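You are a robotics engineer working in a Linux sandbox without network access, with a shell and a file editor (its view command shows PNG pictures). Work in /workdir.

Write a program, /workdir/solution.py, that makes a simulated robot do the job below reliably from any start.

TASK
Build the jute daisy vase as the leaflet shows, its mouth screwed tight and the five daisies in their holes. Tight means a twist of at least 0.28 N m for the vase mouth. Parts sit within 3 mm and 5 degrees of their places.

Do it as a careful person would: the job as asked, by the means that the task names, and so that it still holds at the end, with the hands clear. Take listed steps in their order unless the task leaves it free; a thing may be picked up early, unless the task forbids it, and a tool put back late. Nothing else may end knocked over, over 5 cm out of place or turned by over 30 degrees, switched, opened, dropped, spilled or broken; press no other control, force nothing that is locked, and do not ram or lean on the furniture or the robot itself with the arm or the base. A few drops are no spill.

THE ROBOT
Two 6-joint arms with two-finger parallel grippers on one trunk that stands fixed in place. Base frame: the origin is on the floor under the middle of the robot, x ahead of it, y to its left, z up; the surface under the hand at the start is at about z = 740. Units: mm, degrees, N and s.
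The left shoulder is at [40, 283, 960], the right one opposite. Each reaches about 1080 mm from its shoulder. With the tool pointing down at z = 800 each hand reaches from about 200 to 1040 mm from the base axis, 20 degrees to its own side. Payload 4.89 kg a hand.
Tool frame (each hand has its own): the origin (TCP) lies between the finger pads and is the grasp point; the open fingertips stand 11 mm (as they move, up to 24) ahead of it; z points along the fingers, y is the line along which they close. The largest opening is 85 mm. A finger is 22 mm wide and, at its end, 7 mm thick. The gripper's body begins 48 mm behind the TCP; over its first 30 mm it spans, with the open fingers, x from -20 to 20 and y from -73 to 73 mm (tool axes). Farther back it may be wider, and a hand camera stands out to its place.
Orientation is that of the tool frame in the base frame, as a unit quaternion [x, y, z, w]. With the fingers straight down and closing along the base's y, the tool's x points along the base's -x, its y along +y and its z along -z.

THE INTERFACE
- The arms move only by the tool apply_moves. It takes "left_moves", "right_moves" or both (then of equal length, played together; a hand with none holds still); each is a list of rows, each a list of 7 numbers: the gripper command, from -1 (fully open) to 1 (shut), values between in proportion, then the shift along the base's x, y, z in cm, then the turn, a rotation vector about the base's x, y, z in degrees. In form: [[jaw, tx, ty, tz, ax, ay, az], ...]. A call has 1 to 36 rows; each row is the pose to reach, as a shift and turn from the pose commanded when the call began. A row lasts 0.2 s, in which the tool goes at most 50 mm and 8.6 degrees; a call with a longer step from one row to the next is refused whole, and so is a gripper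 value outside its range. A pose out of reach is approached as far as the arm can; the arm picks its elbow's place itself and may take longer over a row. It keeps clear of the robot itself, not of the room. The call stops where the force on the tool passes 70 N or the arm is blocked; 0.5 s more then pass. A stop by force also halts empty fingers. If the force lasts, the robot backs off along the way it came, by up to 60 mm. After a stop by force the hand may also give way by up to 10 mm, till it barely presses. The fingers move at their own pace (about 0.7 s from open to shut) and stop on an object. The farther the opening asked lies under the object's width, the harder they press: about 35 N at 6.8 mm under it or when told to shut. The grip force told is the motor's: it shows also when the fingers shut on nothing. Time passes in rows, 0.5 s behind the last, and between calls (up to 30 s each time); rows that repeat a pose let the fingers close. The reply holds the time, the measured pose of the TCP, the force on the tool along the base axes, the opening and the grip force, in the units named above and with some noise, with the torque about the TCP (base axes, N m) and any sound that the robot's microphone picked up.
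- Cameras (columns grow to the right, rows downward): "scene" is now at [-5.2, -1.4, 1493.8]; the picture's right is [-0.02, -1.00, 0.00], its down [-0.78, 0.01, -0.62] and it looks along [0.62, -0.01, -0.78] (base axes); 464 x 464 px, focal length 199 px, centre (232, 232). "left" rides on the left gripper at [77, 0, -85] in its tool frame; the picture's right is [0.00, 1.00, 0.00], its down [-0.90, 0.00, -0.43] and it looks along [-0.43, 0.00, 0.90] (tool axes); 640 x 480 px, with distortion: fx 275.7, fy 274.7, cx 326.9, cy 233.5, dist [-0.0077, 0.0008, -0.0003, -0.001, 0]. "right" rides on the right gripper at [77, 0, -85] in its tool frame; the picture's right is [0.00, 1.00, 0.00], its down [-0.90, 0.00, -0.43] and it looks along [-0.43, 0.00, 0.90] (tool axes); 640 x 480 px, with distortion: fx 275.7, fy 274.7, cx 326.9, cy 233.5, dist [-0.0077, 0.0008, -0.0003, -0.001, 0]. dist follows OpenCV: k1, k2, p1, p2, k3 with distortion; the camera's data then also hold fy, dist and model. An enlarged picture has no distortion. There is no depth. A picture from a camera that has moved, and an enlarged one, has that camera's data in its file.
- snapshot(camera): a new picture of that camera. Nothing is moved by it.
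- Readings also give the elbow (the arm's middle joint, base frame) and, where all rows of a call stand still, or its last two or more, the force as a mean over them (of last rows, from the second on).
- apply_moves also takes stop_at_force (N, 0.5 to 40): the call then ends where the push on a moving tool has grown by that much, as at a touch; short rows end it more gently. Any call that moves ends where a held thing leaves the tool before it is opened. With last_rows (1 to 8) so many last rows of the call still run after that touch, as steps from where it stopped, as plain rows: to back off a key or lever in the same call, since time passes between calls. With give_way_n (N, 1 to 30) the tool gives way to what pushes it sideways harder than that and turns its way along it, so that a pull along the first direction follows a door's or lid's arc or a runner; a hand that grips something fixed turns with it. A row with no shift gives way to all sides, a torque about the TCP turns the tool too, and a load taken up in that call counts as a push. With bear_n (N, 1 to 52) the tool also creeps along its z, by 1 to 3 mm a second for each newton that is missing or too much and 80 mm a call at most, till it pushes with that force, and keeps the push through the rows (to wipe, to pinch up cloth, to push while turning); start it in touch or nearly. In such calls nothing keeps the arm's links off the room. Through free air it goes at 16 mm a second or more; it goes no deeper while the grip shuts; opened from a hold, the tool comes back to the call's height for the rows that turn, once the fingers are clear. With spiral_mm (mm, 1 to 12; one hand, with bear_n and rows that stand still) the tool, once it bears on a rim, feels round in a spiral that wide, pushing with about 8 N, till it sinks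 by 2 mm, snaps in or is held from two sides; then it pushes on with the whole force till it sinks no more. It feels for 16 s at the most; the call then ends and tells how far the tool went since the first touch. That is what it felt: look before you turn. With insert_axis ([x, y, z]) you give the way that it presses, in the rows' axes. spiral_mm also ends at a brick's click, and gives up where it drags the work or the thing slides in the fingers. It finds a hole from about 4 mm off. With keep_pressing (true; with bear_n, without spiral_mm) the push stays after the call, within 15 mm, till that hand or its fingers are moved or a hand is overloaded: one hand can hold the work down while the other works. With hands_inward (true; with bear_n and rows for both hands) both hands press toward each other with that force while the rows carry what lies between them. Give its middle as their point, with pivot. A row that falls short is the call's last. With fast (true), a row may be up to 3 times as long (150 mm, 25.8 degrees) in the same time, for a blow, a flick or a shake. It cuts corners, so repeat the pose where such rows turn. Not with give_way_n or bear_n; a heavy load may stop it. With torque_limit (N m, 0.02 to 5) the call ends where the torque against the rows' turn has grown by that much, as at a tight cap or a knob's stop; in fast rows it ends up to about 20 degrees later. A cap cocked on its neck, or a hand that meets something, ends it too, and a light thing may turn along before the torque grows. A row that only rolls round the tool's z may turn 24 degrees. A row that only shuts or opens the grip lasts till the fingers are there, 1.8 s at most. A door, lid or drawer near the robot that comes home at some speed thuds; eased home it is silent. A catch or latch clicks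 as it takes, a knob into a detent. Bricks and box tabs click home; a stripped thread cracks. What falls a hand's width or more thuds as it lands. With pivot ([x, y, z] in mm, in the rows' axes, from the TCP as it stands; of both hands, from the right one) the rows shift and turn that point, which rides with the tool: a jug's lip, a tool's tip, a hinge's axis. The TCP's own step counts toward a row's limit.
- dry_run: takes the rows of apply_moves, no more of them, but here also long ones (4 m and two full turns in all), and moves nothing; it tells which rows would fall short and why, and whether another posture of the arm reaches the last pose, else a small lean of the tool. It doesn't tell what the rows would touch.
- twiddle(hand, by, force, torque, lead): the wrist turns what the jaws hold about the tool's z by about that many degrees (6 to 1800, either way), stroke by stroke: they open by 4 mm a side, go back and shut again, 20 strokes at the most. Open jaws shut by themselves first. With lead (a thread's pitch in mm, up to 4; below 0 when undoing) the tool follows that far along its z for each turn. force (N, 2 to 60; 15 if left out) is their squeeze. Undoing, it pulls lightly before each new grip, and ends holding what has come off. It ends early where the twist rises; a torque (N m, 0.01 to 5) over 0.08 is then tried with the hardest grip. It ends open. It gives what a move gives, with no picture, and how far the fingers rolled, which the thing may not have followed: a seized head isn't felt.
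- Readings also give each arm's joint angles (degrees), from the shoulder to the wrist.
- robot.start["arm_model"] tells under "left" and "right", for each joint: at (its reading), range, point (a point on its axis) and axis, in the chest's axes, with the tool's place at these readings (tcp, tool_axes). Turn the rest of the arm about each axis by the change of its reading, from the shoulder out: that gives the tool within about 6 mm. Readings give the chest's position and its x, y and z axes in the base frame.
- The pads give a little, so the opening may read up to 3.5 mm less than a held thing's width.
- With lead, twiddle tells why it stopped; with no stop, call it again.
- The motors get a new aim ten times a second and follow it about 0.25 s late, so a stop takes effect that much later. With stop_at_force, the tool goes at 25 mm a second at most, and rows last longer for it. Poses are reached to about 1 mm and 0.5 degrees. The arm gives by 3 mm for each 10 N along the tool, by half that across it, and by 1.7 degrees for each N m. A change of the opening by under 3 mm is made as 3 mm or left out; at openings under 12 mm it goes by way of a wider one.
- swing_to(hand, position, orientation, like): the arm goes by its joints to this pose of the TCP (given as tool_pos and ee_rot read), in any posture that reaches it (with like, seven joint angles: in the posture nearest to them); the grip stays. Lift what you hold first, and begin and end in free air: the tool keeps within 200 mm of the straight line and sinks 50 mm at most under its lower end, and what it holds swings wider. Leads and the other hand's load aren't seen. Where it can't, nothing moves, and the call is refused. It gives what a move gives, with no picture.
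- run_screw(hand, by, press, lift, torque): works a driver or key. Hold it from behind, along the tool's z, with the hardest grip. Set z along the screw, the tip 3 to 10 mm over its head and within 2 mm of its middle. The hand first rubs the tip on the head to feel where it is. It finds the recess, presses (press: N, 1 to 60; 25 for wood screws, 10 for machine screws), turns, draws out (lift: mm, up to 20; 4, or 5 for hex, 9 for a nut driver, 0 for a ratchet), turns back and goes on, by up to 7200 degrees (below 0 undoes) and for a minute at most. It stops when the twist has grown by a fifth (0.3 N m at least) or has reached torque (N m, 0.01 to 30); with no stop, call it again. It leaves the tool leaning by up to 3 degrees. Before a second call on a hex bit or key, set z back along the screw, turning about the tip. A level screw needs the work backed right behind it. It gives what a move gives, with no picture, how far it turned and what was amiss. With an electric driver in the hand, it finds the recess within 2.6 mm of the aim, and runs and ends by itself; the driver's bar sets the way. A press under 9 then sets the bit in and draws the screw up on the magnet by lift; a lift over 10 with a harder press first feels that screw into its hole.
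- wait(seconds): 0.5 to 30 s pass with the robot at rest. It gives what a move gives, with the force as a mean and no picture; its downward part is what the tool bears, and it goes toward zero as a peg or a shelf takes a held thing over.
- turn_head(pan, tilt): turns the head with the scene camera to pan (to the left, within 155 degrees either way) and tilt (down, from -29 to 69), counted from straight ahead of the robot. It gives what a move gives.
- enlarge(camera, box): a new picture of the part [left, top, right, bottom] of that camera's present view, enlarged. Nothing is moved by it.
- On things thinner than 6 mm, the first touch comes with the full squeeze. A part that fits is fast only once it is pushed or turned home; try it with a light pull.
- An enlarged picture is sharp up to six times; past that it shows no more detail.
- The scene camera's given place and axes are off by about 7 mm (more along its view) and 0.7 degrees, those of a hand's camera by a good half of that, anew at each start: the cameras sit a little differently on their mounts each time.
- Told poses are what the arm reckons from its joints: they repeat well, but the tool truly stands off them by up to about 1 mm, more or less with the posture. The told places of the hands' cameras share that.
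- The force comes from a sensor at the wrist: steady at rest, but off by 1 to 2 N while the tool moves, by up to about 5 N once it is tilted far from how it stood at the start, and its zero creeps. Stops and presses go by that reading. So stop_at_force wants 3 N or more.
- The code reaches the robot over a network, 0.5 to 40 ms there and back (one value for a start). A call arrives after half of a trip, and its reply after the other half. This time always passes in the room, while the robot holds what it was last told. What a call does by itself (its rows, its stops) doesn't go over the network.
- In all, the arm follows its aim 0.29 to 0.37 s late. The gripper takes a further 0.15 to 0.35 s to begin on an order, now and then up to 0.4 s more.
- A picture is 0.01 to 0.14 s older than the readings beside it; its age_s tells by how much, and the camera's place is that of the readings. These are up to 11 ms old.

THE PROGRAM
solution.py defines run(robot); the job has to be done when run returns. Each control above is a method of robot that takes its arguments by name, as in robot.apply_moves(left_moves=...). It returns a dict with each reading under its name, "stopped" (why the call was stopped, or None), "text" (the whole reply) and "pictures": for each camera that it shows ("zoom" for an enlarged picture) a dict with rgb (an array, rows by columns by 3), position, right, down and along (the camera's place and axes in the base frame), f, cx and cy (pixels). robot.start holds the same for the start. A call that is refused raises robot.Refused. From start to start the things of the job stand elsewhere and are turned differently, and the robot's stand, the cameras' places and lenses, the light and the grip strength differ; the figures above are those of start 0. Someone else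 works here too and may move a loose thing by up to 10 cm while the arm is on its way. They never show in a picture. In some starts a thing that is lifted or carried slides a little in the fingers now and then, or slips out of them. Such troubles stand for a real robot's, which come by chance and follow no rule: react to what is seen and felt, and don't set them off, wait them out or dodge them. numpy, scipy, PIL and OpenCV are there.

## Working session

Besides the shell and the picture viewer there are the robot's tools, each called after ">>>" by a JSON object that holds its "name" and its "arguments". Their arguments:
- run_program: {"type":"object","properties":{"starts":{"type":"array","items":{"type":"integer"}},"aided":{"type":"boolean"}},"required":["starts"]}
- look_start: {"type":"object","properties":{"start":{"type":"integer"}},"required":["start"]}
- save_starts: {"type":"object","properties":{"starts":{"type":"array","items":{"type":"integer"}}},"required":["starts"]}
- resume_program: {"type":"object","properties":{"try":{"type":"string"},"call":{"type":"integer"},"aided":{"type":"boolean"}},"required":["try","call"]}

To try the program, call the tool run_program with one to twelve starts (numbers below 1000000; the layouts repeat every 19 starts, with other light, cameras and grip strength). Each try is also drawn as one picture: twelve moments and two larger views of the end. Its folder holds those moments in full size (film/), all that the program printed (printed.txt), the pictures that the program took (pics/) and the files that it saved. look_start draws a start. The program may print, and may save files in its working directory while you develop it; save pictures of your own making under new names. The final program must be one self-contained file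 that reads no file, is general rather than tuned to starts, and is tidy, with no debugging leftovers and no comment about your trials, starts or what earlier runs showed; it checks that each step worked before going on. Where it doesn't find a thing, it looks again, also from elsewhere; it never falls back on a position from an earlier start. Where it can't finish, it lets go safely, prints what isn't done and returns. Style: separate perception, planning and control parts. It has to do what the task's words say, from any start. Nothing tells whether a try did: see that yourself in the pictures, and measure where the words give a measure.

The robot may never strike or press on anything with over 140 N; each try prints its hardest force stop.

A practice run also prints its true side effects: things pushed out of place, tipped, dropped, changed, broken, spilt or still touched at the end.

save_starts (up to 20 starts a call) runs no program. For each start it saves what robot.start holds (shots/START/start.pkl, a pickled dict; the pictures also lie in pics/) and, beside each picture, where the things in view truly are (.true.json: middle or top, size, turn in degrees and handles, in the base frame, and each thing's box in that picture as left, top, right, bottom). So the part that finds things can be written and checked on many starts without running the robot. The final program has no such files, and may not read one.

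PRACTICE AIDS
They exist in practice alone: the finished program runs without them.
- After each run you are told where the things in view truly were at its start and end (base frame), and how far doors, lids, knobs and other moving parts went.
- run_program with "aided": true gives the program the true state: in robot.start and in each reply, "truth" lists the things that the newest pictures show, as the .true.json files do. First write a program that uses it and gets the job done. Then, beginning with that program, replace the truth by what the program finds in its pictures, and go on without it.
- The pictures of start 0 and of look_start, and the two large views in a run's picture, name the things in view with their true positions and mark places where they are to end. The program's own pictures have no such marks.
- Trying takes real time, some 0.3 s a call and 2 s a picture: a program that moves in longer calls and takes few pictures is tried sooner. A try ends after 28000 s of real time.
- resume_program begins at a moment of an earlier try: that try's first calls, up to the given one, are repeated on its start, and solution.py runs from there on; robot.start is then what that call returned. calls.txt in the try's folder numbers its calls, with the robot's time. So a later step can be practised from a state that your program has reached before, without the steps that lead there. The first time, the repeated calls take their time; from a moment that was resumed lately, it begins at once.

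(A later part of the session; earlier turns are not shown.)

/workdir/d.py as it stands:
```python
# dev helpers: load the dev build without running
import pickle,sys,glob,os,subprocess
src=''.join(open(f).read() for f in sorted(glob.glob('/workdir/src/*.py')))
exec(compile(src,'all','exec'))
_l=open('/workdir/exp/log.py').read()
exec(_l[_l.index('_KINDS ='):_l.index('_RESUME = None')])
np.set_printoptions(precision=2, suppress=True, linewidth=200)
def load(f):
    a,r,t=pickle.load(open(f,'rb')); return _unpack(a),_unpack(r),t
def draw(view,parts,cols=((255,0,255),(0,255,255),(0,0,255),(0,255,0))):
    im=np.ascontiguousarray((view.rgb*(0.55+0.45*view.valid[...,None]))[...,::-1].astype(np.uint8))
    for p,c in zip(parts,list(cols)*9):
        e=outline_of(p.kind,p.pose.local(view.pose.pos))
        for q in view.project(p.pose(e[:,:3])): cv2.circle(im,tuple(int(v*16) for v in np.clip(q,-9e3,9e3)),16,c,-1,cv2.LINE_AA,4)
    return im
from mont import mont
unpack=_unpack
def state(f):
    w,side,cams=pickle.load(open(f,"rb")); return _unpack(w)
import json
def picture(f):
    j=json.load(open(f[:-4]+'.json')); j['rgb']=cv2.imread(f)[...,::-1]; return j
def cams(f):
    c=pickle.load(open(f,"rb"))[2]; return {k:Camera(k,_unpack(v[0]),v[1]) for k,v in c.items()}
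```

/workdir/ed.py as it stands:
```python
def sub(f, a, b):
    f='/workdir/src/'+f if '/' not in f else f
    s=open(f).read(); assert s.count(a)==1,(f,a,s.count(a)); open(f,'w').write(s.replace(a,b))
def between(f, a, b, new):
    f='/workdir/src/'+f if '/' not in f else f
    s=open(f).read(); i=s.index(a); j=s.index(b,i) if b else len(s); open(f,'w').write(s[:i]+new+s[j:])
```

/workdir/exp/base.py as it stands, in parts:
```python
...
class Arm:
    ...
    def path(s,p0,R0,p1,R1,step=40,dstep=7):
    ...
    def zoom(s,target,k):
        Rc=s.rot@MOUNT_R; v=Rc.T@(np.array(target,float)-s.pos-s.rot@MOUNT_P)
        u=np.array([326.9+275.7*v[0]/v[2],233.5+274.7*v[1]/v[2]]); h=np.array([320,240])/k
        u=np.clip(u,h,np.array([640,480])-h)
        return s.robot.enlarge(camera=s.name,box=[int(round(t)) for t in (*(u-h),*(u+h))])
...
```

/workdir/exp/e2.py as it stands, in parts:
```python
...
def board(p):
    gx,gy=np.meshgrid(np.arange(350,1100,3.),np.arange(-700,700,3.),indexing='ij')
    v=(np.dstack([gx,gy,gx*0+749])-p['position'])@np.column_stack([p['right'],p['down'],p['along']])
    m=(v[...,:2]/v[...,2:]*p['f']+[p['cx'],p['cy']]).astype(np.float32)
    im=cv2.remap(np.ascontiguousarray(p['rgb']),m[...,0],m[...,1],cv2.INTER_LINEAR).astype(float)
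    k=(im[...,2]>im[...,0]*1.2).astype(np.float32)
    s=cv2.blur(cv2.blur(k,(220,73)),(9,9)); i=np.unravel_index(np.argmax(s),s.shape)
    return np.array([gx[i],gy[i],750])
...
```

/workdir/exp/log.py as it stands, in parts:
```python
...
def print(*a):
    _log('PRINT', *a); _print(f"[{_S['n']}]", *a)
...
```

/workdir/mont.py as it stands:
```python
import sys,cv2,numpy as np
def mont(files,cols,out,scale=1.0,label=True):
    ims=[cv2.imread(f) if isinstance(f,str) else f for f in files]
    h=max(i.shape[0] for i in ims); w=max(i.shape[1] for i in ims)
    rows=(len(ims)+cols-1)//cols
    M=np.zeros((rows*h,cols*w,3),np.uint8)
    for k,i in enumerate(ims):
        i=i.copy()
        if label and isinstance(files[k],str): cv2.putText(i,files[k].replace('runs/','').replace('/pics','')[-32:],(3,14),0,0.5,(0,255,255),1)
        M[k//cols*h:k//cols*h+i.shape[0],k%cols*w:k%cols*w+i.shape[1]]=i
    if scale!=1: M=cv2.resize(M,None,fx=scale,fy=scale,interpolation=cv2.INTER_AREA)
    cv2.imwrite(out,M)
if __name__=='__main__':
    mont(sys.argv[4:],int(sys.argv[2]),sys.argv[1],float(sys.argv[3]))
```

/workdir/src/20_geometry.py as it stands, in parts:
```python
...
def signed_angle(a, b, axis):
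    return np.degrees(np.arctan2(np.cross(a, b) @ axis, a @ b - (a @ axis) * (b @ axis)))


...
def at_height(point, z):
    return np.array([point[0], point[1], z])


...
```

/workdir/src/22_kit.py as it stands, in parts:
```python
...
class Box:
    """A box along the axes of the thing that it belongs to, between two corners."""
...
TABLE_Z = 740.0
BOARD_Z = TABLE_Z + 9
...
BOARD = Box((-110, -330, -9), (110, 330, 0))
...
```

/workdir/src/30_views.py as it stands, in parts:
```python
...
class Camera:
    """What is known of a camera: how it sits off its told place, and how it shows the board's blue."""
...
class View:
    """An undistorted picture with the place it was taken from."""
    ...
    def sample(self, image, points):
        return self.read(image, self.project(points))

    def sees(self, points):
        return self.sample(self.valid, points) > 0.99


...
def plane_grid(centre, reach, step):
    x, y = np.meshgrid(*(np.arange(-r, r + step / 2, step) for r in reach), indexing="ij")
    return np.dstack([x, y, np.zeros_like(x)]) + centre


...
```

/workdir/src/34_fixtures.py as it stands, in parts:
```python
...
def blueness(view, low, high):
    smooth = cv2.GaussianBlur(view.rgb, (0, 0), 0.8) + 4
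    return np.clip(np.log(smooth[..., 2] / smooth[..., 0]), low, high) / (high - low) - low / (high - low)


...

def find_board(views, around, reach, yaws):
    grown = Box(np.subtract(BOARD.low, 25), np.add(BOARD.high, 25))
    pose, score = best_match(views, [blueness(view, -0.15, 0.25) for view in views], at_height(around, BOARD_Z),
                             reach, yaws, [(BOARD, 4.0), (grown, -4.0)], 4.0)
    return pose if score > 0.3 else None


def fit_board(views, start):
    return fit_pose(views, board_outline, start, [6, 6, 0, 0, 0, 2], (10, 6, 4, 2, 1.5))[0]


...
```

View /workdir/runs/045_start315/pics/006_zoom.png

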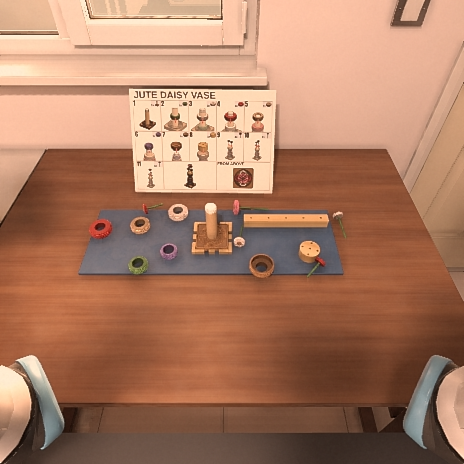

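```bash
cd /workdir && export OMP_NUM_THREADS=1 && ls shots | wc -l && ls shots/100 shots/100/pics; cat > t_blue.py <<'E'
from d import *
rows=[]
for s in sorted(os.listdir('shots'),key=int):
    try: st=pickle.load(open(f'shots/{s}/start.pkl','rb'))
    except Exception as e: continue
    T=[]
    for f in glob.glob(f'shots/{s}/**/*.true.json',recursive=True):
        j=json.load(open(f)); T+= j if isinstance(j,list) else j.get('things',j.get('truth',[]))
    B=[t for t in T if t['name'] in('vase foot','project board')]
    if not B: continue
    c=np.array(B[0].get('centre',B[0].get('middle')),float); c[2]=749
    for name,p in st['pictures'].items():
        v=View(p,Camera(name)); im=np.log((v.rgb[...,2]+4)/(v.rgb[...,0]+4)).astype(np.float32)
        bp=plane_grid(c,(100,320),8.0); tp=plane_grid(c-[190,0,9],(50,350),8.0)
        a=v.sample(im,bp)[v.sees(bp)]; b=v.sample(im,tp)[v.sees(tp)]
        if len(a)>300 and len(b)>100: rows.append((int(s),name,np.median(a),np.median(b),np.percentile(a,30),np.percentile(b,90)))
for name in ('scene','left','right'):
    R=np.array([r[2:] for r in rows if r[1]==name]); print(name,len(R))
    if len(R):
        for lab,x in (('board',R[:,0]),('table',R[:,1]),('diff',R[:,0]-R[:,1])): print('  ',lab,np.percentile(x,[0,2,10,50,90,98,100]))
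print(sorted([(round(r[2],2),round(r[3],2),r[0],r[1]) for r in rows])[:12])
v=View(picture('runs/045_start315/pics/006_zoom.png'),Camera('scene')); im=np.log((v.rgb[...,2]+4)/(v.rgb[...,0]+4)).astype(np.float32)
c=np.array([625,55,749.]); bp=plane_grid(c,(100,320),8.0); tp=plane_grid(c-[190,0,9],(50,350),8.0)
print(np.median(v.sample(im,bp)),np.median(v.sample(im,tp)))
E
python t_blue.py; grep -n "rgb\|blue" src/*.py | grep -v "^src/30_\|^src/34_"
```

```text
99
shots/100:
pics

shots/100/pics:
000_left.json
000_left.png
000_left.true.json
000_right.json
000_right.png
000_right.true.json
000_scene.json
000_scene.png
000_scene.true.json
scene 18
   board [0.03 0.05 0.13 0.26 0.34 0.4  0.41]
   table [-0.65 -0.62 -0.57 -0.44 -0.33 -0.27 -0.26]
   diff [0.53 0.53 0.54 0.68 0.86 0.88 0.88]
left 18
   board [0.1  0.1  0.17 0.34 0.42 0.46 0.46]
   table [-0.66 -0.65 -0.61 -0.49 -0.42 -0.4  -0.4 ]
   diff [0.67 0.7  0.77 0.83 0.88 0.89 0.9 ]
right 17
   board [0.24 0.24 0.27 0.31 0.41 0.45 0.46]
   table [-0.53 -0.53 -0.52 -0.43 -0.38 -0.34 -0.34]
   diff [0.67 0.67 0.7  0.76 0.84 0.86 0.86]
[(np.float32(0.03), np.float32(-0.5), 0, 'scene'), (np.float32(0.09), np.float32(-0.57), 9, 'scene'), (np.float32(0.1), np.float32(-0.66), 0, 'left'), (np.float32(0.12), np.float32(-0.55), 18, 'left'), (np.float32(0.15), np.float32(-0.43), 18, 'scene'), (np.float32(0.18), np.float32(-0.49), 7, 'scene'), (np.float32(0.19), np.float32(-0.64), 8, 'left'), (np.float32(0.2), np.float32(-0.43), 10, 'scene'), (np.float32(0.21), np.float32(-0.65), 4, 'scene'), (np.float32(0.23), np.float32(-0.58), 8, 'scene'), (np.float32(0.24), np.float32(-0.43), 17, 'right'), (np.float32(0.25), np.float32(-0.51), 16, 'right')]
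-0.06574196 -0.89524406
src/22_kit.py:54:    tint: tuple          # log red/green, log blue/green and log brightness, against the board's
src/32_edges.py:76:    profile = view.read(view.rgb, lines + np.array([-1.3, 0, 1.3])[:, None, None, None] * tangents[:, None]).mean(0)
src/36_parts.py:20:    tints = [np.median(view.camera.tint(view.sample(view.rgb, points[seen]), kind.tint), 0)
src/36_parts.py:37:        flat = cv2.GaussianBlur(np.log(view.sample(view.rgb, grid) + 20), (0, 0), 1.0)
src/36_parts.py:80:    greys = [cv2.GaussianBlur(view.rgb.mean(2), (0, 0), 1.0 / max(view.pixel_size(pose.pos), 0.1)) for view in facing]
src/36_parts.py:116:    level = cv2.GaussianBlur(np.log(view.rgb + 20), (0, 0), 1.0)
src/36_parts.py:168:    tint = view.camera.tint(cv2.GaussianBlur(view.rgb, (0, 0), 0.8), wanted).astype(np.float32)
src/70_job.py:97:            measure_blue(camera, [view for view in (overview, *views) if view.camera is camera], board)
```

```bash
cd /workdir && export OMP_NUM_THREADS=1 && cat > t_blue.py <<'E'
from d import *
rows=[]
L={}
for s in range(19):
    for f in glob.glob(f'shots/{s}/**/*.true.json',recursive=True):
        j=json.load(open(f)); j=j if isinstance(j,list) else j.get('things',j.get('truth',[]))
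        for t in j:
            if t['name'] in('vase foot','project board'): L[s]=np.array([*t['centre'][:2],749.])
print(sorted(L))
for s in sorted(os.listdir('shots'),key=int):
    if int(s)%19 not in L: continue
    c=L[int(s)%19]
    for name in ('scene','left','right'):
        v=View(picture(f'shots/{s}/pics/000_{name}.png'),Camera(name)); im=np.log((v.rgb[...,2]+4)/(v.rgb[...,0]+4)).astype(np.float32)
        bp=plane_grid(c,(100,320),8.0); tp=plane_grid(c-[190,0,9],(50,350),8.0)
        a=v.sample(im,bp)[v.sees(bp)]; b=v.sample(im,tp)[v.sees(tp)]
        if len(a)>300 and len(b)>100: rows.append((int(s),name,float(np.median(a)),float(np.median(b))))
for name in ('scene','left','right'):
    R=np.array([r[2:] for r in rows if r[1]==name]); print(name,len(R))
    if len(R):
        for lab,x in (('board',R[:,0]),('table',R[:,1]),('diff',R[:,0]-R[:,1])): print('  ',lab,np.percentile(x,[0,2,10,50,90,98,100]))
o=sorted([(round(r[3],2),round(r[2],2),r[0],r[1]) for r in rows]); print(o[:12]); print(o[-12:])
E
python t_blue.py; df -h /workdir | tail -1
```

```text
[0, 1, 2, 3, 4, 6, 7, 8, 9, 10, 11, 12, 13, 14, 15, 16, 17, 18]
scene 93
   board [-0.    0.03  0.09  0.21  0.33  0.4   0.47]
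   table [-0.7  -0.65 -0.57 -0.45 -0.35 -0.25 -0.14]
   diff [0.4  0.46 0.53 0.67 0.82 0.88 0.97]
left 91
   board [0.1  0.12 0.16 0.31 0.39 0.46 0.49]
   table [-0.66 -0.65 -0.6  -0.5  -0.43 -0.37 -0.36]
   diff [0.65 0.68 0.73 0.82 0.87 0.93 0.98]
right 90
   board [0.1  0.13 0.19 0.31 0.4  0.48 0.51]
   table [-0.71 -0.62 -0.56 -0.46 -0.35 -0.26 -0.21]
   diff [0.42 0.62 0.68 0.76 0.85 0.88 0.99]
[(-0.71, 0.13, 120, 'right'), (-0.7, 0.18, 137, 'scene'), (-0.67, 0.06, 148, 'scene'), (-0.66, 0.1, 0, 'left'), (-0.66, 0.15, 120, 'left'), (-0.65, 0.2, 171, 'right'), (-0.65, 0.21, 4, 'scene'), (-0.64, 0.13, 162, 'left'), (-0.64, 0.19, 8, 'left'), (-0.62, 0.22, 111, 'left'), (-0.62, 0.24, 130, 'left'), (-0.62, 0.26, 104, 'left')]
[(-0.3, 0.41, 105, 'right'), (-0.29, 0.25, 16, 'scene'), (-0.29, 0.44, 158, 'right'), (-0.28, 0.18, 115, 'scene'), (-0.28, 0.5, 155, 'right'), (-0.27, 0.13, 158, 'scene'), (-0.26, 0.21, 106, 'scene'), (-0.26, 0.27, 17, 'scene'), (-0.23, 0.34, 105, 'scene'), (-0.22, 0.46, 144, 'right'), (-0.21, 0.22, 167, 'right'), (-0.14, 0.37, 161, 'scene')]
/dev/vda        252G   13G   69G  16% /
```

```bash
cd /workdir && export OMP_NUM_THREADS=1 && cat > t_b2.py <<'E'
from d import *
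def lev(f,c):
    v=View(picture(f),Camera('x')); im=np.log((v.rgb[...,2]+4)/(v.rgb[...,0]+4)).astype(np.float32)
    bp=plane_grid(c,(100,320),8.0); tp=plane_grid(c-[190,0,9],(50,350),8.0)
    a=v.sample(im,bp)[v.sees(bp)]; b=v.sample(im,tp)[v.sees(tp)]
    return (round(float(np.median(a)),2),round(float(np.median(b)),2)) if len(a)>100 and len(b)>100 else None
B={301:(625,5),308:(625,105),311:(725,5),312:(775,105),313:(675,55),314:(725,55),315:(625,55),316:(725,105),317:(775,155),318:(725,-45),319:(725,55),320:(625,5)}
for s,b in B.items():
    F=sorted(glob.glob(f'runs/045_start{s}/pics/*.png'))[:7]
    print(s,[(os.path.basename(f)[:-4],lev(f,np.array([*b,749.]))) for f in F])
E
python t_b2.py
```

```text
301 [('000_left', (0.25, -0.57)), ('000_right', None), ('000_scene', (0.14, -0.47)), ('002_scene', (0.16, -0.47)), ('005_zoom', (0.22, -0.49)), ('008_zoom', (0.27, -0.61)), ('010_zoom', (0.26, -0.56))]
308 [('000_left', (0.27, -0.46)), ('000_right', (0.13, -0.42)), ('000_scene', (0.1, -0.4)), ('002_scene', (0.09, -0.4)), ('005_zoom', (0.12, -0.4)), ('008_zoom', (0.35, -0.51)), ('011_zoom', None)]
311 [('000_left', (0.09, -0.62)), ('000_right', (0.13, -0.61)), ('000_scene', (0.05, -0.57)), ('002_scene', (0.05, -0.57)), ('005_zoom', (0.11, -0.58)), ('008_zoom', (0.25, -0.64)), ('010_zoom', None)]
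312 [('000_left', (0.4, -0.41)), ('000_right', (0.33, -0.35)), ('000_scene', (0.23, -0.29)), ('002_scene', (0.22, -0.29)), ('006_zoom', (0.27, -0.32)), ('008_zoom', (0.49, -0.43)), ('011_zoom', None)]
313 [('000_left', (0.21, -0.62)), ('000_right', (0.29, -0.49)), ('000_scene', (0.14, -0.54)), ('002_scene', (0.15, -0.55)), ('005_zoom', (0.2, -0.55)), ('008_zoom', (0.24, -0.65)), ('011_zoom', None)]
314 [('000_left', (0.41, -0.43)), ('000_right', (0.29, -0.51)), ('000_scene', (0.34, -0.44)), ('002_scene', (0.35, -0.44)), ('005_zoom', (0.42, -0.45)), ('008_zoom', (0.42, -0.45)), ('010_zoom', (0.46, -0.41))]
315 [('000_left', (0.3, -0.5)), ('000_right', (0.27, -0.49)), ('000_scene', (-0.1, -0.9)), ('002_scene', (-0.1, -0.9)), ('006_zoom', (-0.07, -0.9)), ('007_zoom', (-0.1, -0.9))]
316 [('000_left', (0.25, -0.49)), ('000_right', (0.2, -0.52)), ('000_scene', (0.18, -0.45)), ('002_scene', (0.17, -0.45)), ('006_zoom', (0.26, -0.46)), ('008_zoom', (0.37, -0.52)), ('011_zoom', (0.37, -0.52))]
317 [('000_left', (0.36, -0.49)), ('000_right', (0.34, -0.48)), ('000_scene', (0.38, -0.37)), ('002_scene', (0.4, -0.37)), ('005_zoom', (0.47, -0.37)), ('008_zoom', (0.38, -0.52)), ('010_zoom', (0.38, -0.47))]
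318 [('000_left', (0.34, -0.5)), ('000_right', (0.36, -0.4)), ('000_scene', (0.24, -0.56)), ('002_scene', (0.24, -0.56)), ('006_zoom', (0.26, -0.57)), ('008_zoom', (0.33, -0.54)), ('011_zoom', None)]
319 [('000_left', (0.5, -0.37)), ('000_right', (0.41, -0.41)), ('000_scene', (0.39, -0.41)), ('002_scene', (0.39, -0.41)), ('005_zoom', (0.44, -0.43)), ('008_zoom', (0.51, -0.4)), ('010_zoom', None)]
320 [('000_left', (0.38, -0.41)), ('000_right', (0.42, -0.34)), ('000_scene', (0.27, -0.24)), ('002_scene', (0.27, -0.24)), ('005_zoom', (0.33, -0.27)), ('008_zoom', (0.4, -0.45)), ('010_zoom', (0.37, -0.4))]
```

```bash
cd /workdir && export OMP_NUM_THREADS=1 && cp -r src /tmp/src_045 && python - <<'E'
from ed import *
f='src/34_fixtures.py'
between(f,'def blueness','def best_match','''def blueness(view):
    smooth = cv2.GaussianBlur(view.rgb, (0, 0), 0.8) + 4
    return np.log(smooth[..., 2] / smooth[..., 0])


def ramp(image, low, high):
    return np.clip((image - low) / (high - low), 0, 1).astype(np.float32)


''')
E
cat ed.py; sed -n 1,22p src/34_fixtures.py; grep -n "ramp\|blueness" src/*.py
```

```text
def sub(f, a, b):
    f='/workdir/src/'+f if '/' not in f else f
    s=open(f).read(); assert s.count(a)==1,(f,a,s.count(a)); open(f,'w').write(s.replace(a,b))
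def between(f, a, b, new):
    f='/workdir/src/'+f if '/' not in f else f
    s=open(f).read(); i=s.index(a); j=s.index(b,i) if b else len(s); open(f,'w').write(s[:i]+new+s[j:])
# ======================================================================================
# Perception: the board, the vase's foot and the leaflet
# ======================================================================================

def blueness(view):
    smooth = cv2.GaussianBlur(view.rgb, (0, 0), 0.8) + 4
    return np.log(smooth[..., 2] / smooth[..., 0])


def ramp(image, low, high):
    return np.clip((image - low) / (high - low), 0, 1).astype(np.float32)


def best_match(views, images, around, reach, yaws, patches, step):
    """The level pose near a point where weighted patches (box, weight) gather most of the images."""
    best, best_score = None, -np.inf
    span = np.max([np.abs([box.low, box.high]) for box, _ in patches], (0, 1))[:2]
    cells = plane_grid(np.zeros(3), np.ceil(span / step) * step, step)
    inside = [box.distance(cells) <= 0 for box, _ in patches]
    kernel = sum(mask * weight / mask.sum() for mask, (_, weight) in zip(inside, patches)).astype(np.float32)
    for yaw in yaws:
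        points = Pose(around, turn(Z, yaw))(plane_grid(np.zeros(3), span + reach + step, step))
src/34_fixtures.py:5:def blueness(view):
src/34_fixtures.py:10:def ramp(image, low, high):
src/34_fixtures.py:40:    pose, score = best_match(views, [blueness(view, -0.15, 0.25) for view in views], at_height(around, BOARD_Z),
src/34_fixtures.py:62:    images = [blueness(view, level - 0.75, level - 0.5) for view, level in zip(views, levels)]
```

```bash
cd /workdir && export OMP_NUM_THREADS=1 && python - <<'E'
from ed import *
f='src/34_fixtures.py'
between(f,'def find_board','def fit_board','''def bluer_than_wood(view, table):
    """How clearly the pixels stand out from the table's wood, whatever the camera's colour cast."""
    image, shown = blueness(view), table[view.sees(table)]
    wood = np.percentile(view.sample(image, shown) if len(shown) else image, 25)
    return ramp(image, wood + 0.33, wood + 0.7)


def find_board(views, around, reach, yaws):
    grown = Box(np.subtract(BOARD.low, 25), np.add(BOARD.high, 25))
    table = plane_grid(at_height(around, TABLE_Z), (300, 500), 10.0)
    pose, score = best_match(views, [bluer_than_wood(view, table) for view in views], at_height(around, BOARD_Z),
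                             reach, yaws, [(BOARD, 4.0), (grown, -4.0)], 4.0)
    return pose if score > 0.2 else None


''')
sub(f,'images = [blueness(view, level - 0.75, level - 0.5) for','images = [ramp(blueness(view), level - 0.75, level - 0.5) for')
E
cat > t_b3.py <<'E'
from d import *
_bm=best_match; last=[0]
def best_match(*a):
    r=_bm(*a); last[0]=r[1]; return r
L={}
for s in range(19):
    for f in glob.glob(f'shots/{s}/**/*.true.json',recursive=True):
        j=json.load(open(f)); j=j if isinstance(j,list) else j.get('things',j.get('truth',[]))
        for t in j:
            if t['name'] in('vase foot','project board'): L[s]=np.array([*t['centre'][:2],749.])
for s in (301,308,311,312,313,314,315,316,317,318,319,320):
    F=sorted(glob.glob(f'runs/045_start{s}/pics/*zoom.png'))
    out=[]
    for gain in ((1,1,1),(1.2,1,0.8),(0.8,1,1.2),(1.5,1.5,1.5),(.5,.5,.5)):
        p=picture(F[0]); p['rgb']=np.clip(p['rgb']*np.array(gain),0,255)
        b=find_board([View(p,Camera('scene'))],(700,0),(320,400),range(-30,31,5))
        out.append((round(float(last[0]),2), None if b is None else tuple(int(x) for x in (b.pos-L.get(s%19,0))[:2])+(int(signed_angle(X,b.rot[:,0],Z)),)))
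    fp=sorted(glob.glob(f'runs/045_start{s}/d*find_parts*'))
    if fp:
        a,r,t=load(fp[0]); b=find_board(a[0],a[1].board.pos+[8,-6,0],(50,50),np.arange(-6,7,2)); out.append(('hand',round(float(last[0]),2),(b.pos-a[1].board.pos)[:2].round()))
    print(s,out)
E
python t_b3.py
```

```text
301 [(0.0, (-16, 4, 0)), (0.0, (-16, 4, 0)), (0.0, (-16, 4, 0)), (0.0, (-16, 4, 0)), (0.0, (-16, 4, 0)), ('hand', 0.0, array([-1.,  1.]))]
308 [(0.0, (12, 0, 0)), (0.0, (12, 0, 0)), (0.0, (12, 0, 0)), (0.0, (12, 0, 0)), (0.0, (12, 0, 0)), ('hand', 0.0, array([-1.,  1.]))]
311 [(0.0, (4, 0, 0)), (0.0, (4, 0, 0)), (0.0, (4, 0, 0)), (0.0, (4, 0, 0)), (0.0, (4, 0, 0)), ('hand', 0.0, array([-1.,  1.]))]
312 [(0.0, (14, -4, 0)), (0.0, (14, -4, 0)), (0.0, (14, -4, 0)), (0.0, (18, 0, 0)), (0.0, (14, -4, 0)), ('hand', 0.0, array([-1.,  1.]))]
313 [(0.0, (-2, 6, 0)), (0.0, (-2, 6, 0)), (0.0, (-2, 6, 0)), (0.0, (-2, 6, 0)), (0.0, (-2, 6, 0)), ('hand', 0.0, array([-1.,  1.]))]
314 [(0.0, (-8, 2, 0)), (0.0, (-8, 2, 0)), (0.0, (-8, 2, 0)), (0.0, (-8, 2, 0)), (0.0, (-8, 2, 0)), ('hand', 0.0, array([-1.,  1.]))]
315 [(0.0, (0, -2, 0)), (0.0, (0, -2, 0)), (0.0, (0, -2, 0)), (0.0, (0, -2, 0)), (0.0, (0, -2, 0))]
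316 [(0.0, (-8, 16, 0)), (0.0, (-8, 16, 0)), (0.0, (-8, 16, 0)), (0.0, (-8, 16, 0)), (0.0, (-8, 16, 0)), ('hand', 0.0, array([-1.,  1.]))]
317 [(0.0, (-14, 2, 0)), (0.0, (-14, 2, 0)), (0.0, (-14, 2, 0)), (0.0, (-14, 2, 0)), (0.0, (-14, 2, 0)), ('hand', 0.0, array([-1.,  1.]))]
318 [(0.0, (4, 2, 0)), (0.0, (4, 2, 0)), (0.0, (4, 2, 0)), (0.0, (4, 2, 0)), (0.0, (4, 2, 0)), ('hand', 0.0, array([-1.,  1.]))]
319 [(0.0, (0, -2, 0)), (0.0, (0, -2, 0)), (0.0, (0, -2, 0)), (0.0, (0, -2, 0)), (0.0, (0, -2, 0)), ('hand', 0.0, array([-1.,  1.]))]
320 [(0.0, (-12, 4, 0)), (0.0, (-12, 4, 0)), (0.0, (-12, 4, 0)), (0.0, (-12, 4, 0)), (0.0, (-12, 4, 0)), ('hand', 0.0, array([-1.,  1.]))]
```

```bash
cd /workdir && export OMP_NUM_THREADS=1 && sed -i 's/^_bm=best_match; last=\[0\]/import d; _bm=best_match; last=[0]/; s/^L={}$/d.best_match=best_match; L={}/' t_b3.py && python t_b3.py | sed 's/(\(-\?[0-9]*\), \(-\?[0-9]*\), 0)//g' && cat src/36_parts.py src/22_kit.py
```

```text
301 [(0.59, ), (0.6, ), (0.6, ), (0.63, ), (0.59, ), ('hand', 0.65, array([-1.,  1.]))]
308 [(0.49, ), (0.48, ), (0.5, ), (0.47, ), (0.47, ), ('hand', 0.66, array([-1.,  1.]))]
311 [(0.52, ), (0.53, ), (0.52, ), (0.54, ), (0.52, ), ('hand', 0.65, array([-1.,  1.]))]
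312 [(0.54, ), (0.54, ), (0.54, ), (0.48, ), (0.53, ), ('hand', 0.67, array([-1.,  1.]))]
313 [(0.6, ), (0.59, ), (0.6, ), (0.62, ), (0.59, ), ('hand', 0.65, array([-1.,  1.]))]
314 [(0.59, ), (0.58, ), (0.59, ), (0.59, ), (0.59, ), ('hand', 0.64, array([-1.,  1.]))]
315 [(0.54, ), (0.55, ), (0.54, ), (0.59, ), (0.55, )]
316 [(0.61, ), (0.61, ), (0.61, ), (0.62, ), (0.61, ), ('hand', 0.67, array([-1.,  1.]))]
317 [(0.61, ), (0.61, ), (0.61, ), (0.61, ), (0.61, ), ('hand', 0.66, array([-1.,  1.]))]
318 [(0.53, ), (0.52, ), (0.53, ), (0.53, ), (0.53, ), ('hand', 0.67, array([-1.,  1.]))]
319 [(0.53, ), (0.53, ), (0.53, ), (0.54, ), (0.54, ), ('hand', 0.66, array([-1.,  1.]))]
320 [(0.55, ), (0.55, ), (0.55, ), (0.53, ), (0.55, ), ('hand', 0.63, array([-1.,  1.]))]
# ======================================================================================
# Perception: finding the loose parts
# ======================================================================================

COARSE_TO_FINE = (7, 5, 3.5, 2.5, 1.5, 1)
FAINT, SURE, CLEAR = 0.35, 0.45, 0.58    # scores of a fit


def best_of(parts, default=None):
    return max(parts, key=lambda part: part.score, default=default)


def tint_miss(views, part):
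    """How unlike its kind's colour the top of a round part looks, in standard deviations; 0 if it isn't upright."""
    kind = part.kind
    if part.pose.axis[2] < 0.75:
        return 0.0
    radius = {"ring": (kind.radius + 12.3) / 2, "mouth": 27.6, "block": 11}[kind.shape]
    points = part.pose([radius * heading(a) + kind.top * Z for a in range(0, 360, 20)])
    tints = [np.median(view.camera.tint(view.sample(view.rgb, points[seen]), kind.tint), 0)
             for view in views for seen in [view.sees(points)] if seen.mean() > 0.5]
    spread = [0.06 + 0.1 * abs(kind.tint[0] - 0.2), 0.07, 0.25]
    return float(np.median(norm((np.array(tints) - kind.tint) / spread))) if tints else 9.0


def peaks(scores, apart, least):
    rows, cols = np.nonzero((scores == ndimage.maximum_filter(scores, apart)) & (scores > least))
    return sorted(zip(rows, cols), key=lambda at: -scores[at])


def round_spots(views, world, centre, reach):
    """Places that edges run round on all sides, the clearest first."""
    step = 1.25
    grid = plane_grid(at_height(centre, BOARD_Z + 16), np.add(reach, 35), step)
    total, count = np.zeros(grid.shape[:2], complex), np.zeros(grid.shape[:2])
    for view in views:
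        flat = cv2.GaussianBlur(np.log(view.sample(view.rgb, grid) + 20), (0, 0), 1.0)
        twice = np.sum((np.gradient(flat, axis=0) + 1j * np.gradient(flat, axis=1)) ** 2, 2)
        seen = cv2.erode(view.sees(grid).astype(np.uint8), np.ones((7, 7)))
        total, count = total + seen * twice / (np.abs(twice) + 0.04 ** 2), count + seen
    total /= np.maximum(count, 1)
    cells = plane_grid(np.zeros(3), (30, 30), step)
    bearing, away = np.arctan2(cells[..., 1], cells[..., 0]), norm(cells)
    sectors = []
    for k in range(6):
        mask = (away > 12) & (away < 31) & (np.floor(bearing / np.pi * 3) % 6 == k)
        sectors.append(sum(cv2.filter2D(layer, -1, mask * wave(2 * bearing) / mask.sum())
                           for layer, wave in ((total.real.copy(), np.cos), (total.imag.copy(), np.sin))))
    scores = np.sort(sectors, 0)[:4].mean(0) * (np.min(world.fixture_distances(grid), 0) > 5)
    return [grid[at] for at in peaks(scores, 25, 0.06)[:22]]


def resting_poses(world, kind, spot):
    """The ways in which a round part may stand at a spot: level, or leaning off the board's edge."""
    local = world.board.local(spot)
    beyond = np.abs(local[:2]) - BOARD.high[:2]
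    side = np.argmax(beyond)
    outward = world.board.rot[:, side] * np.sign(local[side])
    if beyond[side] < 8:
        yield Pose(at_height(spot, BOARD_Z - kind.bottom))
    if beyond[side] > 12:
        yield Pose(at_height(spot, TABLE_Z - kind.bottom))
    if -6 < beyond[side] < 32:
        for lean in (11, 23):
            yield Pose(at_height(spot, TABLE_Z + 5.5 - kind.bottom), turn(np.cross(Z, outward), lean))


def turned_over(kind, pose):
    """The other pose in which a round part's first body fills the same room."""
    return pose @ Pose((kind.bodies[0].low + kind.bodies[0].high) * Z, turn(X, 180))


def spun_onto_holes(views, pose):
    """The block's pose, turned about its axis so that the holes lie on dark spots, and how clearly they show."""
    facing = [view for view in views if angle_between(view.pose.pos - pose(BLOCK.top * Z), pose.axis) < 72]
    if not facing:
        return pose, 0.0
    options = [pose @ Pose(rot=turn(Z, spin)) for spin in range(-45, 45, 3)]
    holes = np.array([option([[*at, BLOCK.top] for at in HOLES.values()]) for option in options])
    greys = [cv2.GaussianBlur(view.rgb.mean(2), (0, 0), 1.0 / max(view.pixel_size(pose.pos), 0.1)) for view in facing]
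    shades = seen_mean(facing, greys, holes)[:, 1:].mean(1) + 5
    return options[np.argmin(shades)], np.log(np.median(shades) / shades.min()) - 0.2


def fit_round(views, kind, start):
    """A round part near the start, which may be the other way up."""
    if kind is BLOCK:
        rough = fit_part(views, replace(BLOCK, bores=()), start, [5, 5, 2, 4, 4, 0], COARSE_TO_FINE[:4]).pose
        ways = [spun_onto_holes(views, way) for way in (rough, turned_over(kind, rough))]
        return fit_part(views, kind, max(ways, key=lambda way: way[1])[0], [2, 2, 2, 3, 3, 5], COARSE_TO_FINE[3:])
    starts = [start, turned_over(kind, start)]
    if kind is not MOUTH:
        starts = [max(starts, key=lambda pose: pose.axis[2])]
    return best_of(fit_part(views, kind, pose, [5, 5, 2, 4, 4, 0], COARSE_TO_FINE) for pose in starts)


def showing(views, point, most=4):
    """The views that show a point best."""
    return sorted((view for view in views if view.sees(point[None])[0]), key=lambda v: norm(v.pose.pos - point))[:most]


def round_candidates(views, world, kinds, centre, reach):
    for spot in round_spots(views, world, centre, reach):
        near = showing(views, spot)
        for kind in kinds if len(near) > 1 else ():
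            for start in resting_poses(world, kind, spot):
                if tint_miss(near, Part(kind, start)) < 4.5:
                    part = fit_round(near, kind, start)
                    part.score -= 0.1 * max(tint_miss(near, part) - 1.2, 0)
                    yield part


@per_picture
def edge_field(view):
    """For each pixel, the edges close by: the cosine and sine of twice their direction, and their strength."""
    level = cv2.GaussianBlur(np.log(view.rgb + 20), (0, 0), 1.0)
    twice = np.sum((np.gradient(level, axis=1) + 1j * np.gradient(level, axis=0)) ** 2, 2)
    twice /= np.abs(twice) + 0.04 ** 2
    return cv2.GaussianBlur(np.dstack([twice.real, twice.imag, np.abs(twice)]).astype(np.float32), (0, 0), 1.5)


def rim_match(views, kind, centres, axis):
    """How well the rims of a round part lie along edges in the views, for each of some centres."""
    body, rot = kind.bodies[0], frame(axis)
    outward = np.array([heading(a) for a in range(0, 360, 20)] * 2) @ rot.T
    ends = np.repeat([1, -1], 18)[:, None] * axis
    points = centres[:, None] + (body.radius - body.bevel) * outward + (body.high - body.low) / 2 * ends
    total, count = 0, 0
    for view in views:
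        pixels, sight = view.project(points), view.pose.pos - points
        along = unit(view.project(points + np.cross(axis, outward)) - pixels + 1e-9) @ [1, 1j]
        shown = ((np.sum(sight * ends, -1) > 0) | (np.sum(sight * outward, -1) > 0)) * view.read(view.valid, pixels)
        match = -np.real(view.read(edge_field(view), pixels)[..., :2] @ [1, -1j] * along ** 2)
        total, count = total + (shown * match).sum(1), count + shown.sum(1)
    return total / np.maximum(count, 60)


def toppled_candidates(views, world, kind, centre, reach):
    """Fits of a round part that may lie at any tilt, where there are edges that nothing known explains."""
    body = kind.bodies[0]
    bare = without(views, world.fixture_hulls() + [hull for part in world.loose for hull in part.hulls(1)])
    spots = world.grounded(plane_grid(centre, reach, 4.0).reshape(-1, 3))
    spots = spots[world.distances(spots + 22 * Z)[1:].min(0) > 6]
    busy = [cv2.GaussianBlur(edge_field(view)[..., 2] * view.valid, (0, 0), 12) for view in bare]
    spots = spots[np.argsort(-seen_mean(views, busy, spots + 25 * Z, 2))[:3000]]
    tries = []
    for tilt, count in ((0, 1), (22, 6), (45, 12), (68, 16), (90, 24)):
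        slope = np.radians(tilt)
        rise = body.radius * np.sin(slope) + (body.high - body.low) / 2 * np.cos(slope)
        yaws = np.arange(0, 180 if tilt == 90 else 360, 360 / count)
        for yaw, lift in product(yaws, (0, 9, 18) if tilt < 30 else (0,)):
            axis, centres = turn(Z, yaw) @ turn(Y, tilt) @ Z, spots + (rise + lift) * Z
            matches = rim_match(views, kind, centres, axis)
            tries += [(matches[k], centres[k], axis) for k in np.argsort(-matches)[:12]]
    tried = []
    for _, middle, axis in sorted(tries, key=lambda entry: -entry[0]):
        near = showing(views, middle)
        if len(tried) < 24 and len(near) > 1 and sum(norm(middle - other) < 30 for other in tried) < 4:
            tried.append(middle)
            start = Pose(middle - (body.low + body.high) / 2 * axis, frame(axis))
            part = fit_round(near, kind, fit_round(near, kind, start).pose)
            yield Part(kind, part.pose, part.score - 0.2)


@per_picture
def likeness(view, wanted=None):
    """For each pixel, how much it has the wanted tint, or without one, the green of a stem."""
    tint = view.camera.tint(cv2.GaussianBlur(view.rgb, (0, 0), 0.8), wanted).astype(np.float32)
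    if wanted is None:
        return np.clip(np.minimum(0.30 - tint[..., 0], -0.15 - tint[..., 1]) / 0.2, 0, 1)
    spread = [0.06 + 0.22 * abs(wanted[0] - 0.2), 0.09, 0.8]
    return np.exp(-np.sum(((tint - wanted) / spread) ** 2, -1) / 2).astype(np.float32)


def thin_greens(view, width):
    """The green of stems, without faintly green areas that are wider than so many pixels."""
    green = likeness(view)
    around = np.minimum(cv2.morphologyEx(green, cv2.MORPH_OPEN, np.ones((width, width))), 0.7)
    return np.maximum(green - around, 0) / (1 - around)


def stem_lines(views, world, centre, reach):
    """The ends of the straight runs of points that are green in the views."""
    images = [thin_greens(view, int(np.clip(20 / view.pixel_size(centre), 15, 99))) for view in views]
    grid = plane_grid(centre, reach, 2.0).reshape(-1, 3)
    layers = (grid + z * Z for z in np.arange(-8, 100, 2.0))
    points = np.vstack([layer[seen_mean(views, images, layer, 2) > 0.45] for layer in layers])
    points = points[world.distance(points) > -1]
    if len(points) == 0:
        return
    points = points[np.argsort(-seen_mean(views, images, points, 2))[:5000]]
    weights = seen_mean(views, images, points, 2) ** 4
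    rng = np.random.default_rng(0)
    for _ in range(12):
        if len(points) < 10:
            return
        firsts = points[rng.choice(len(points), 200, p=weights / weights.sum())]
        apart = norm(firsts[:, None] - points)
        seconds = points[np.argmax(((apart > 12) & (apart < 50)) * weights * rng.random(apart.shape), 1)]
        runs = []
        for first, way in zip(firsts, unit(seconds - firsts + 1e-6)):
            on_line = np.nonzero(norm(np.cross(points - first, way)) < 2.8)[0]
            on_line = on_line[np.argsort(points[on_line] @ way)]
            runs += np.split(on_line, np.nonzero(np.diff(points[on_line] @ way) > 7)[0] + 1)
        run = points[max(runs, key=lambda indices: weights[indices].sum())]
        middle = run.mean(0)
        way = np.linalg.svd(run - middle, full_matrices=False)[2][0]
        low, high = np.percentile((run - middle) @ way, [1, 99])
        if high - low > 12:
            yield middle + low * way, middle + high * way
        along = np.clip((points - middle) @ way, low - 6, high + 6)
        rest = norm(points - middle - along[:, None] * way) > 8
        points, weights = points[rest], weights[rest]


def daisy_match(views, kind, heads, ups):
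    """How well the colours in the views suit a daisy at each of the given heads and directions."""
    across = unit(np.cross(ups, [0.3, 0.5, 0.8]))
    around = np.array([heading(a) for a in range(0, 360, 30)])
    rim = (kind.radius - 1.8) * (around[:, :1] * across[:, None] + around[:, 1:2] * np.cross(ups, across)[:, None])
    petals = heads[:, None] + rim + np.resize([3, -3], (12, 1)) * ups[:, None]
    depths = np.append(np.linspace(-9, kind.bottom + 2.5, 12), kind.bottom - np.array([2.5, 5]))
    stems = heads[:, None] + depths[:, None] * ups[:, None]
    green, weight = 0, 0
    for view in views:
        sight = unit(view.pose.pos - stems)
        behind = np.sum((heads[:, None] - stems) * sight, -1) > 0
        hidden = behind & (norm(np.cross(heads[:, None] - stems, sight)) < kind.radius)
        shown = view.sees(stems) & ~hidden
        green, weight = green + shown * view.sample(likeness(view), stems), weight + shown
    stem = (green[:, :12].sum(1) + 1.5) / (weight[:, :12].sum(1) + 3)
    overrun = green[:, 12:].sum(1) / np.maximum(weight[:, 12:].sum(1), 2)
    head = seen_mean(views, [likeness(view, kind.tint) for view in views], petals, 2).mean(1)
    return np.sqrt(head * np.maximum(stem - 0.2 * overrun, 0))


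def settle_daisy(views, kind, start, spread=4.0):
    """The pose near the start whose colours suit a daisy best."""
    rng = np.random.default_rng(0)
    ends = np.array([start.pos, start(kind.bottom * Z)])
    for size in spread * np.array([1, 0.8, 0.6, 0.4, 0.25]):
        slide = rng.normal(0, size, (200, 1, 1)) * start.axis
        tries = ends + rng.normal(0, size, (200, 2, 3)) * 0.7 + slide
        scores = daisy_match(views, kind, tries[:, 0], unit(tries[:, 0] - tries[:, 1]))
        ends = tries[np.argsort(scores)[-10:]].mean(0)
    return Part(kind, Pose(ends[0], frame(ends[0] - ends[1])), scores.max())


def sunk_in(kind, depth):
    """What shows of a daisy that has so much of its stem in a hole."""
    head, stem = kind.bodies
    return replace(kind, bodies=(head, replace(stem, low=stem.low + depth)))


def fit_daisy(views, kind, start, sunk=0.0, spread=4.0):
    """The daisy near the start; so much of its stem may be sunk in a hole."""
    shown = sunk_in(kind, sunk)
    rough = settle_daisy(views, shown, start, spread)
    if rough.score < 0.3:
        return Part(kind, rough.pose, 0.0)
    fine = fit_part(views, shown, rough.pose, [2, 2, 2, 3, 3, 0], COARSE_TO_FINE[2:])
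    match = daisy_match(views, shown, fine.pose.pos[None], fine.pose.axis[None])[0]
    return Part(kind, fine.pose, np.sqrt(fine.score * match))


def daisy_candidates(views, world, kinds, centre, reach):
    starts = [(kind, Pose(world.board([*hole, RACK.high[2] - RACK_HOLE_DEPTH - kind.bottom])), RACK_HOLE_DEPTH)
              for hole in RACK_HOLES for kind in kinds]
    for ends in stem_lines(views, world, centre, reach):
        for (tip, neck), kind in product((ends, ends[::-1]), kinds):
            up = unit(neck - tip)
            heads = [tip - up * (kind.bottom + 1), neck + 6 * up]
            if norm(heads[0] - tip) > norm(heads[1] - tip) - 15:
                starts += [(kind, Pose(head, frame(up)), 0) for head in heads[:1 + (norm(heads[0] - heads[1]) > 6)]]
    for kind, start, sunk in starts:
        near = showing(views, start.pos, 5)
        if len(near) > 1 and daisy_match(near, kind, start.pos[None], start.axis[None])[0] > 0.1:
            seen = fit_daisy(near, kind, start, sunk, 1.5 if sunk else 4.0)
            yield seen
            if FAINT < seen.score < CLEAR and not sunk:
                yield fit_daisy(near, kind, seen.pose, spread=6.5)


def choose(candidates, wanted):
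    """The best of the candidates that overlap no other of their sort, no more of a kind than wanted."""
    wanted, chosen = list(wanted), []
    for part in sorted(candidates, key=lambda p: -p.score):
        core = part.pose([0 * Z, 0.6 * part.kind.bottom * Z])
        alike = [other for other in chosen if (other.kind in DAISY_KINDS) == (part.kind in DAISY_KINDS)]
        if part.score >= FAINT and part.kind in wanted and all(other.distance(core).min() > 1.5 for other in alike):
            wanted.remove(part.kind)
            chosen.append(part)
    return chosen


def without(views, hulls):
    """Copies of the views in which the given things are blanked out."""
    copies = [view.seen_from(view.pose) for view in views]
    for view, hull in product(copies, hulls):
        view.hide(hull)
    return copies


def find_parts(views, world, wanted, centre, reach, lost):
    """Those of the wanted kinds that the views show within reach of the centre. One of a lost kind may lie anyhow."""
    rounds = [kind for kind in ROUND_KINDS if kind in wanted]
    daisies = [kind for kind in DAISY_KINDS if kind in wanted]
    post = world.post.pose(Cylinder(-POST_HEIGHT + 20, 0, 15).surface())
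    views = without(views, [post, *(hull for part in world.built for hull in part.hulls())])
    found = choose(round_candidates(views, world, rounds, centre, reach), wanted) if rounds else []
    no_green_ring = without(views, [part.hulls(2)[0] for part in found if part.kind is RINGS[0]])
    found += choose(daisy_candidates(no_green_ring, replace(world, loose=found), daisies, centre, reach), wanted)
    clear = [part for part in found if part.score > CLEAR]
    if lost in rounds and all(part.kind is not lost for part in clear):
        found = choose([*found, *toppled_candidates(views, replace(world, loose=clear), lost, centre, reach)], wanted)
    return found


@dataclass(frozen=True)
class Cylinder:
    """A cylinder along z, in the frame of the thing that it belongs to."""
    low: float
    high: float
    radius: float
    bevel: float = 0.0
    x: float = 0.0
    y: float = 0.0

    def distance(self, p):
        out = np.hypot(p[..., 0] - self.x, p[..., 1] - self.y) - self.radius
        return corner_distance(np.stack([out, np.maximum(self.low - p[..., 2], p[..., 2] - self.high)], -1))

    def surface(self, spacing=6.0):
        heights = np.linspace(self.low, self.high, int((self.high - self.low) / spacing) + 2)
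        around = np.linspace(0, 360, max(4, int(2 * np.pi * self.radius / spacing)), endpoint=False)
        return np.array([self.radius * heading(a) + [self.x, self.y, z] for a in around for z in heights])


@dataclass(frozen=True)
class Box:
    """A box along the axes of the thing that it belongs to, between two corners."""
    low: tuple
    high: tuple

    def distance(self, p):
        return corner_distance(np.maximum(np.subtract(self.low, p), np.subtract(p, self.high)))

    def surface(self, spacing=np.inf):
        """Points along the twelve edges."""
        ticks = [np.linspace(a, b, int((b - a) / spacing) + 2) for a, b in zip(self.low, self.high)]
        points = np.array(list(product(*ticks)))
        return points[np.sum((points == self.low) | (points == self.high), 1) >= 2]


def corner_distance(beyond):
    return norm(np.maximum(beyond, 0)) + np.minimum(beyond.max(-1), 0)


# ======================================================================================
# The kit and the robot's hand
# ======================================================================================

TABLE_Z = 740.0
BOARD_Z = TABLE_Z + 9


@dataclass(frozen=True)
class Kind:
    """A kind of part. Its z points up once it is built in; the first body is the one to grip."""
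    name: str
    shape: str
    tint: tuple          # log red/green, log blue/green and log brightness, against the board's
    bodies: tuple
    bores: tuple = ()

    @property
    def radius(self):
        return self.bodies[0].radius

    @property
    def soft(self):
        """Whether it gives between the fingers."""
        return self.shape in ("ring", "daisy")

    @property
    def pinch(self):
        """How far under its width the fingers are to shut."""
        return {"ring": 0.44 * self.radius, "daisy": 0.58 * self.radius}.get(self.shape, 10.0)

    @property
    def top(self):
        return max(body.high for body in self.bodies)

    @property
    def bottom(self):
        return min(body.low for body in self.bodies)


def ring(name, diameter, tint):
    return Kind(f"{name} ring", "ring", tint, (Cylinder(-9.5, 9.5, diameter / 2, 2.3),), (Cylinder(-9.5, 9.5, 14.65),))


def daisy(name, diameter, length, tint):
    return Kind(f"{name} daisy", "daisy", tint,
                (Cylinder(-4.5, 4.5, diameter / 2, 0.7), Cylinder(4.5 - length, -4.5, 2.3)))


HOLE_DEPTH = 22.0
HOLES = {"middle": (0, 0), "far": (19.2, 0), "near": (-19.2, 0), "left": (0, 19.2), "right": (0, -19.2)}
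RINGS = (ring("green", 47, (-0.05, -0.56, 0.03)), ring("cream", 55, (0.23, -0.25, 0.60)),
         ring("red", 59, (0.98, -0.25, -0.13)), ring("beige", 52, (0.34, -0.39, 0.32)),
         ring("purple", 43, (0.32, 0.09, 0.24)))
MOUTH = Kind("vase mouth", "mouth", (0.41, -0.44, 0.04), (Cylinder(-3, 15, 29.8, 1.0), Cylinder(-15, -3, 20)),
             (Cylinder(1, 15, 26.05), Cylinder(-15, 1, 14.6)))
BLOCK = Kind("stem block", "block", (0.30, -0.45, 0.52), (Cylinder(-13, 13, 25.15),),
             tuple(Cylinder(13 - HOLE_DEPTH, 13, 2.83, 0, *at) for at in HOLES.values()))
SHORT = daisy("short red", 29, 57, (1.02, -0.24, -0.40))
MIDDLING = daisy("middling white", 29, 79, (0.22, -0.21, 0.30))
TALL = daisy("tall pink", 42, 103, (0.64, -0.08, 0.00))
POST = Kind("post", "post", (0.17, -0.22, 0.74), (Cylinder(-15, -2.5, 13.5), Cylinder(-2.5, 0, 11)))
ROUND_KINDS = (*RINGS, MOUTH, BLOCK)
DAISY_KINDS = (SHORT, MIDDLING, TALL)
THREAD_LENGTH, THREAD_PITCH = 9.0, 3.0

# The board's frame lies in the middle of its top, the leaflet's in the middle of its lower edge.
BOARD = Box((-110, -330, -9), (110, 330, 0))
NEST = Box((-53, -53, 0), (53, 53, 16))
RACK = Box((42, -318, 0), (69, -84, 24))
RACK_HOLES = [(55, -201 + 48 * k) for k in range(-2, 3)]
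RACK_HOLE_DEPTH = 22.0
POST_HEIGHT = 126.0
LEAFLET = Box((0, -210, 0), (100, 210, 282))
LEAFLET_LEAN = 20.0
WALL_BEHIND_LEAFLET = 140.0


@dataclass(eq=False)
class Part:
    kind: Kind
    pose: Pose
    score: float = 0.0

    def distance(self, points):
        local = self.pose.local(points)
        return np.min([body.distance(local) for body in self.kind.bodies], 0)

    def hulls(self, grow=0.0):
        return [self.pose(Cylinder(b.low - grow, b.high + grow, b.radius + grow).surface()) for b in self.kind.bodies]


@dataclass(frozen=True)
class Step:
    """One part of the leaflet: what it is put on, and where it then sits in that thing's frame."""
    kind: Kind
    base: Kind
    places: tuple


def daisy_step(kind, *holes):
    return Step(kind, BLOCK, tuple((*HOLES[hole], BLOCK.bores[0].low - kind.bottom) for hole in holes))


STEPS = (*(Step(kind, POST, ((0, 0, -101 + 19 * k),)) for k, kind in enumerate(RINGS)),
         Step(MOUTH, POST, ((0, 0, THREAD_LENGTH),)), Step(BLOCK, MOUTH, ((0, 0, 14),)),
         *[daisy_step(SHORT, "left", "right")] * 2, *[daisy_step(MIDDLING, "far", "near")] * 2,
         daisy_step(TALL, "middle"))


MAX_GAP = 85.0


def tip_ahead(gap):
    """How far the fingertips stand ahead of the TCP at this opening."""
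    return np.sqrt(57.15 ** 2 - (gap / 2 - 4.9) ** 2) - 32.0


def finger_boxes(gap):
    """The two fingers in the tool frame, from their tips back."""
    y, z = gap / 2, tip_ahead(gap)
    steps = ((11, 7, 0, 6), (11, 13, 6, 28), (14, 22, 28, 40), (19, 32, 40, 62))
    return [Box((-x, min(s * y, s * (y + thick)), z - back), (x, max(s * y, s * (y + thick)), z - front))
            for x, thick, front, back in steps for s in (1, -1)]


HAND_BOXES = (Box((-20, -24, -70), (20, 24, -48)), Box((-20, -68, -90), (20, 68, -55)),
              Box((-37, -37, -160), (37, 37, -90)), Box((-54, -16, -122), (-31, 16, -80)),
              Box((64, -23, -116), (98, 23, -81)))
```

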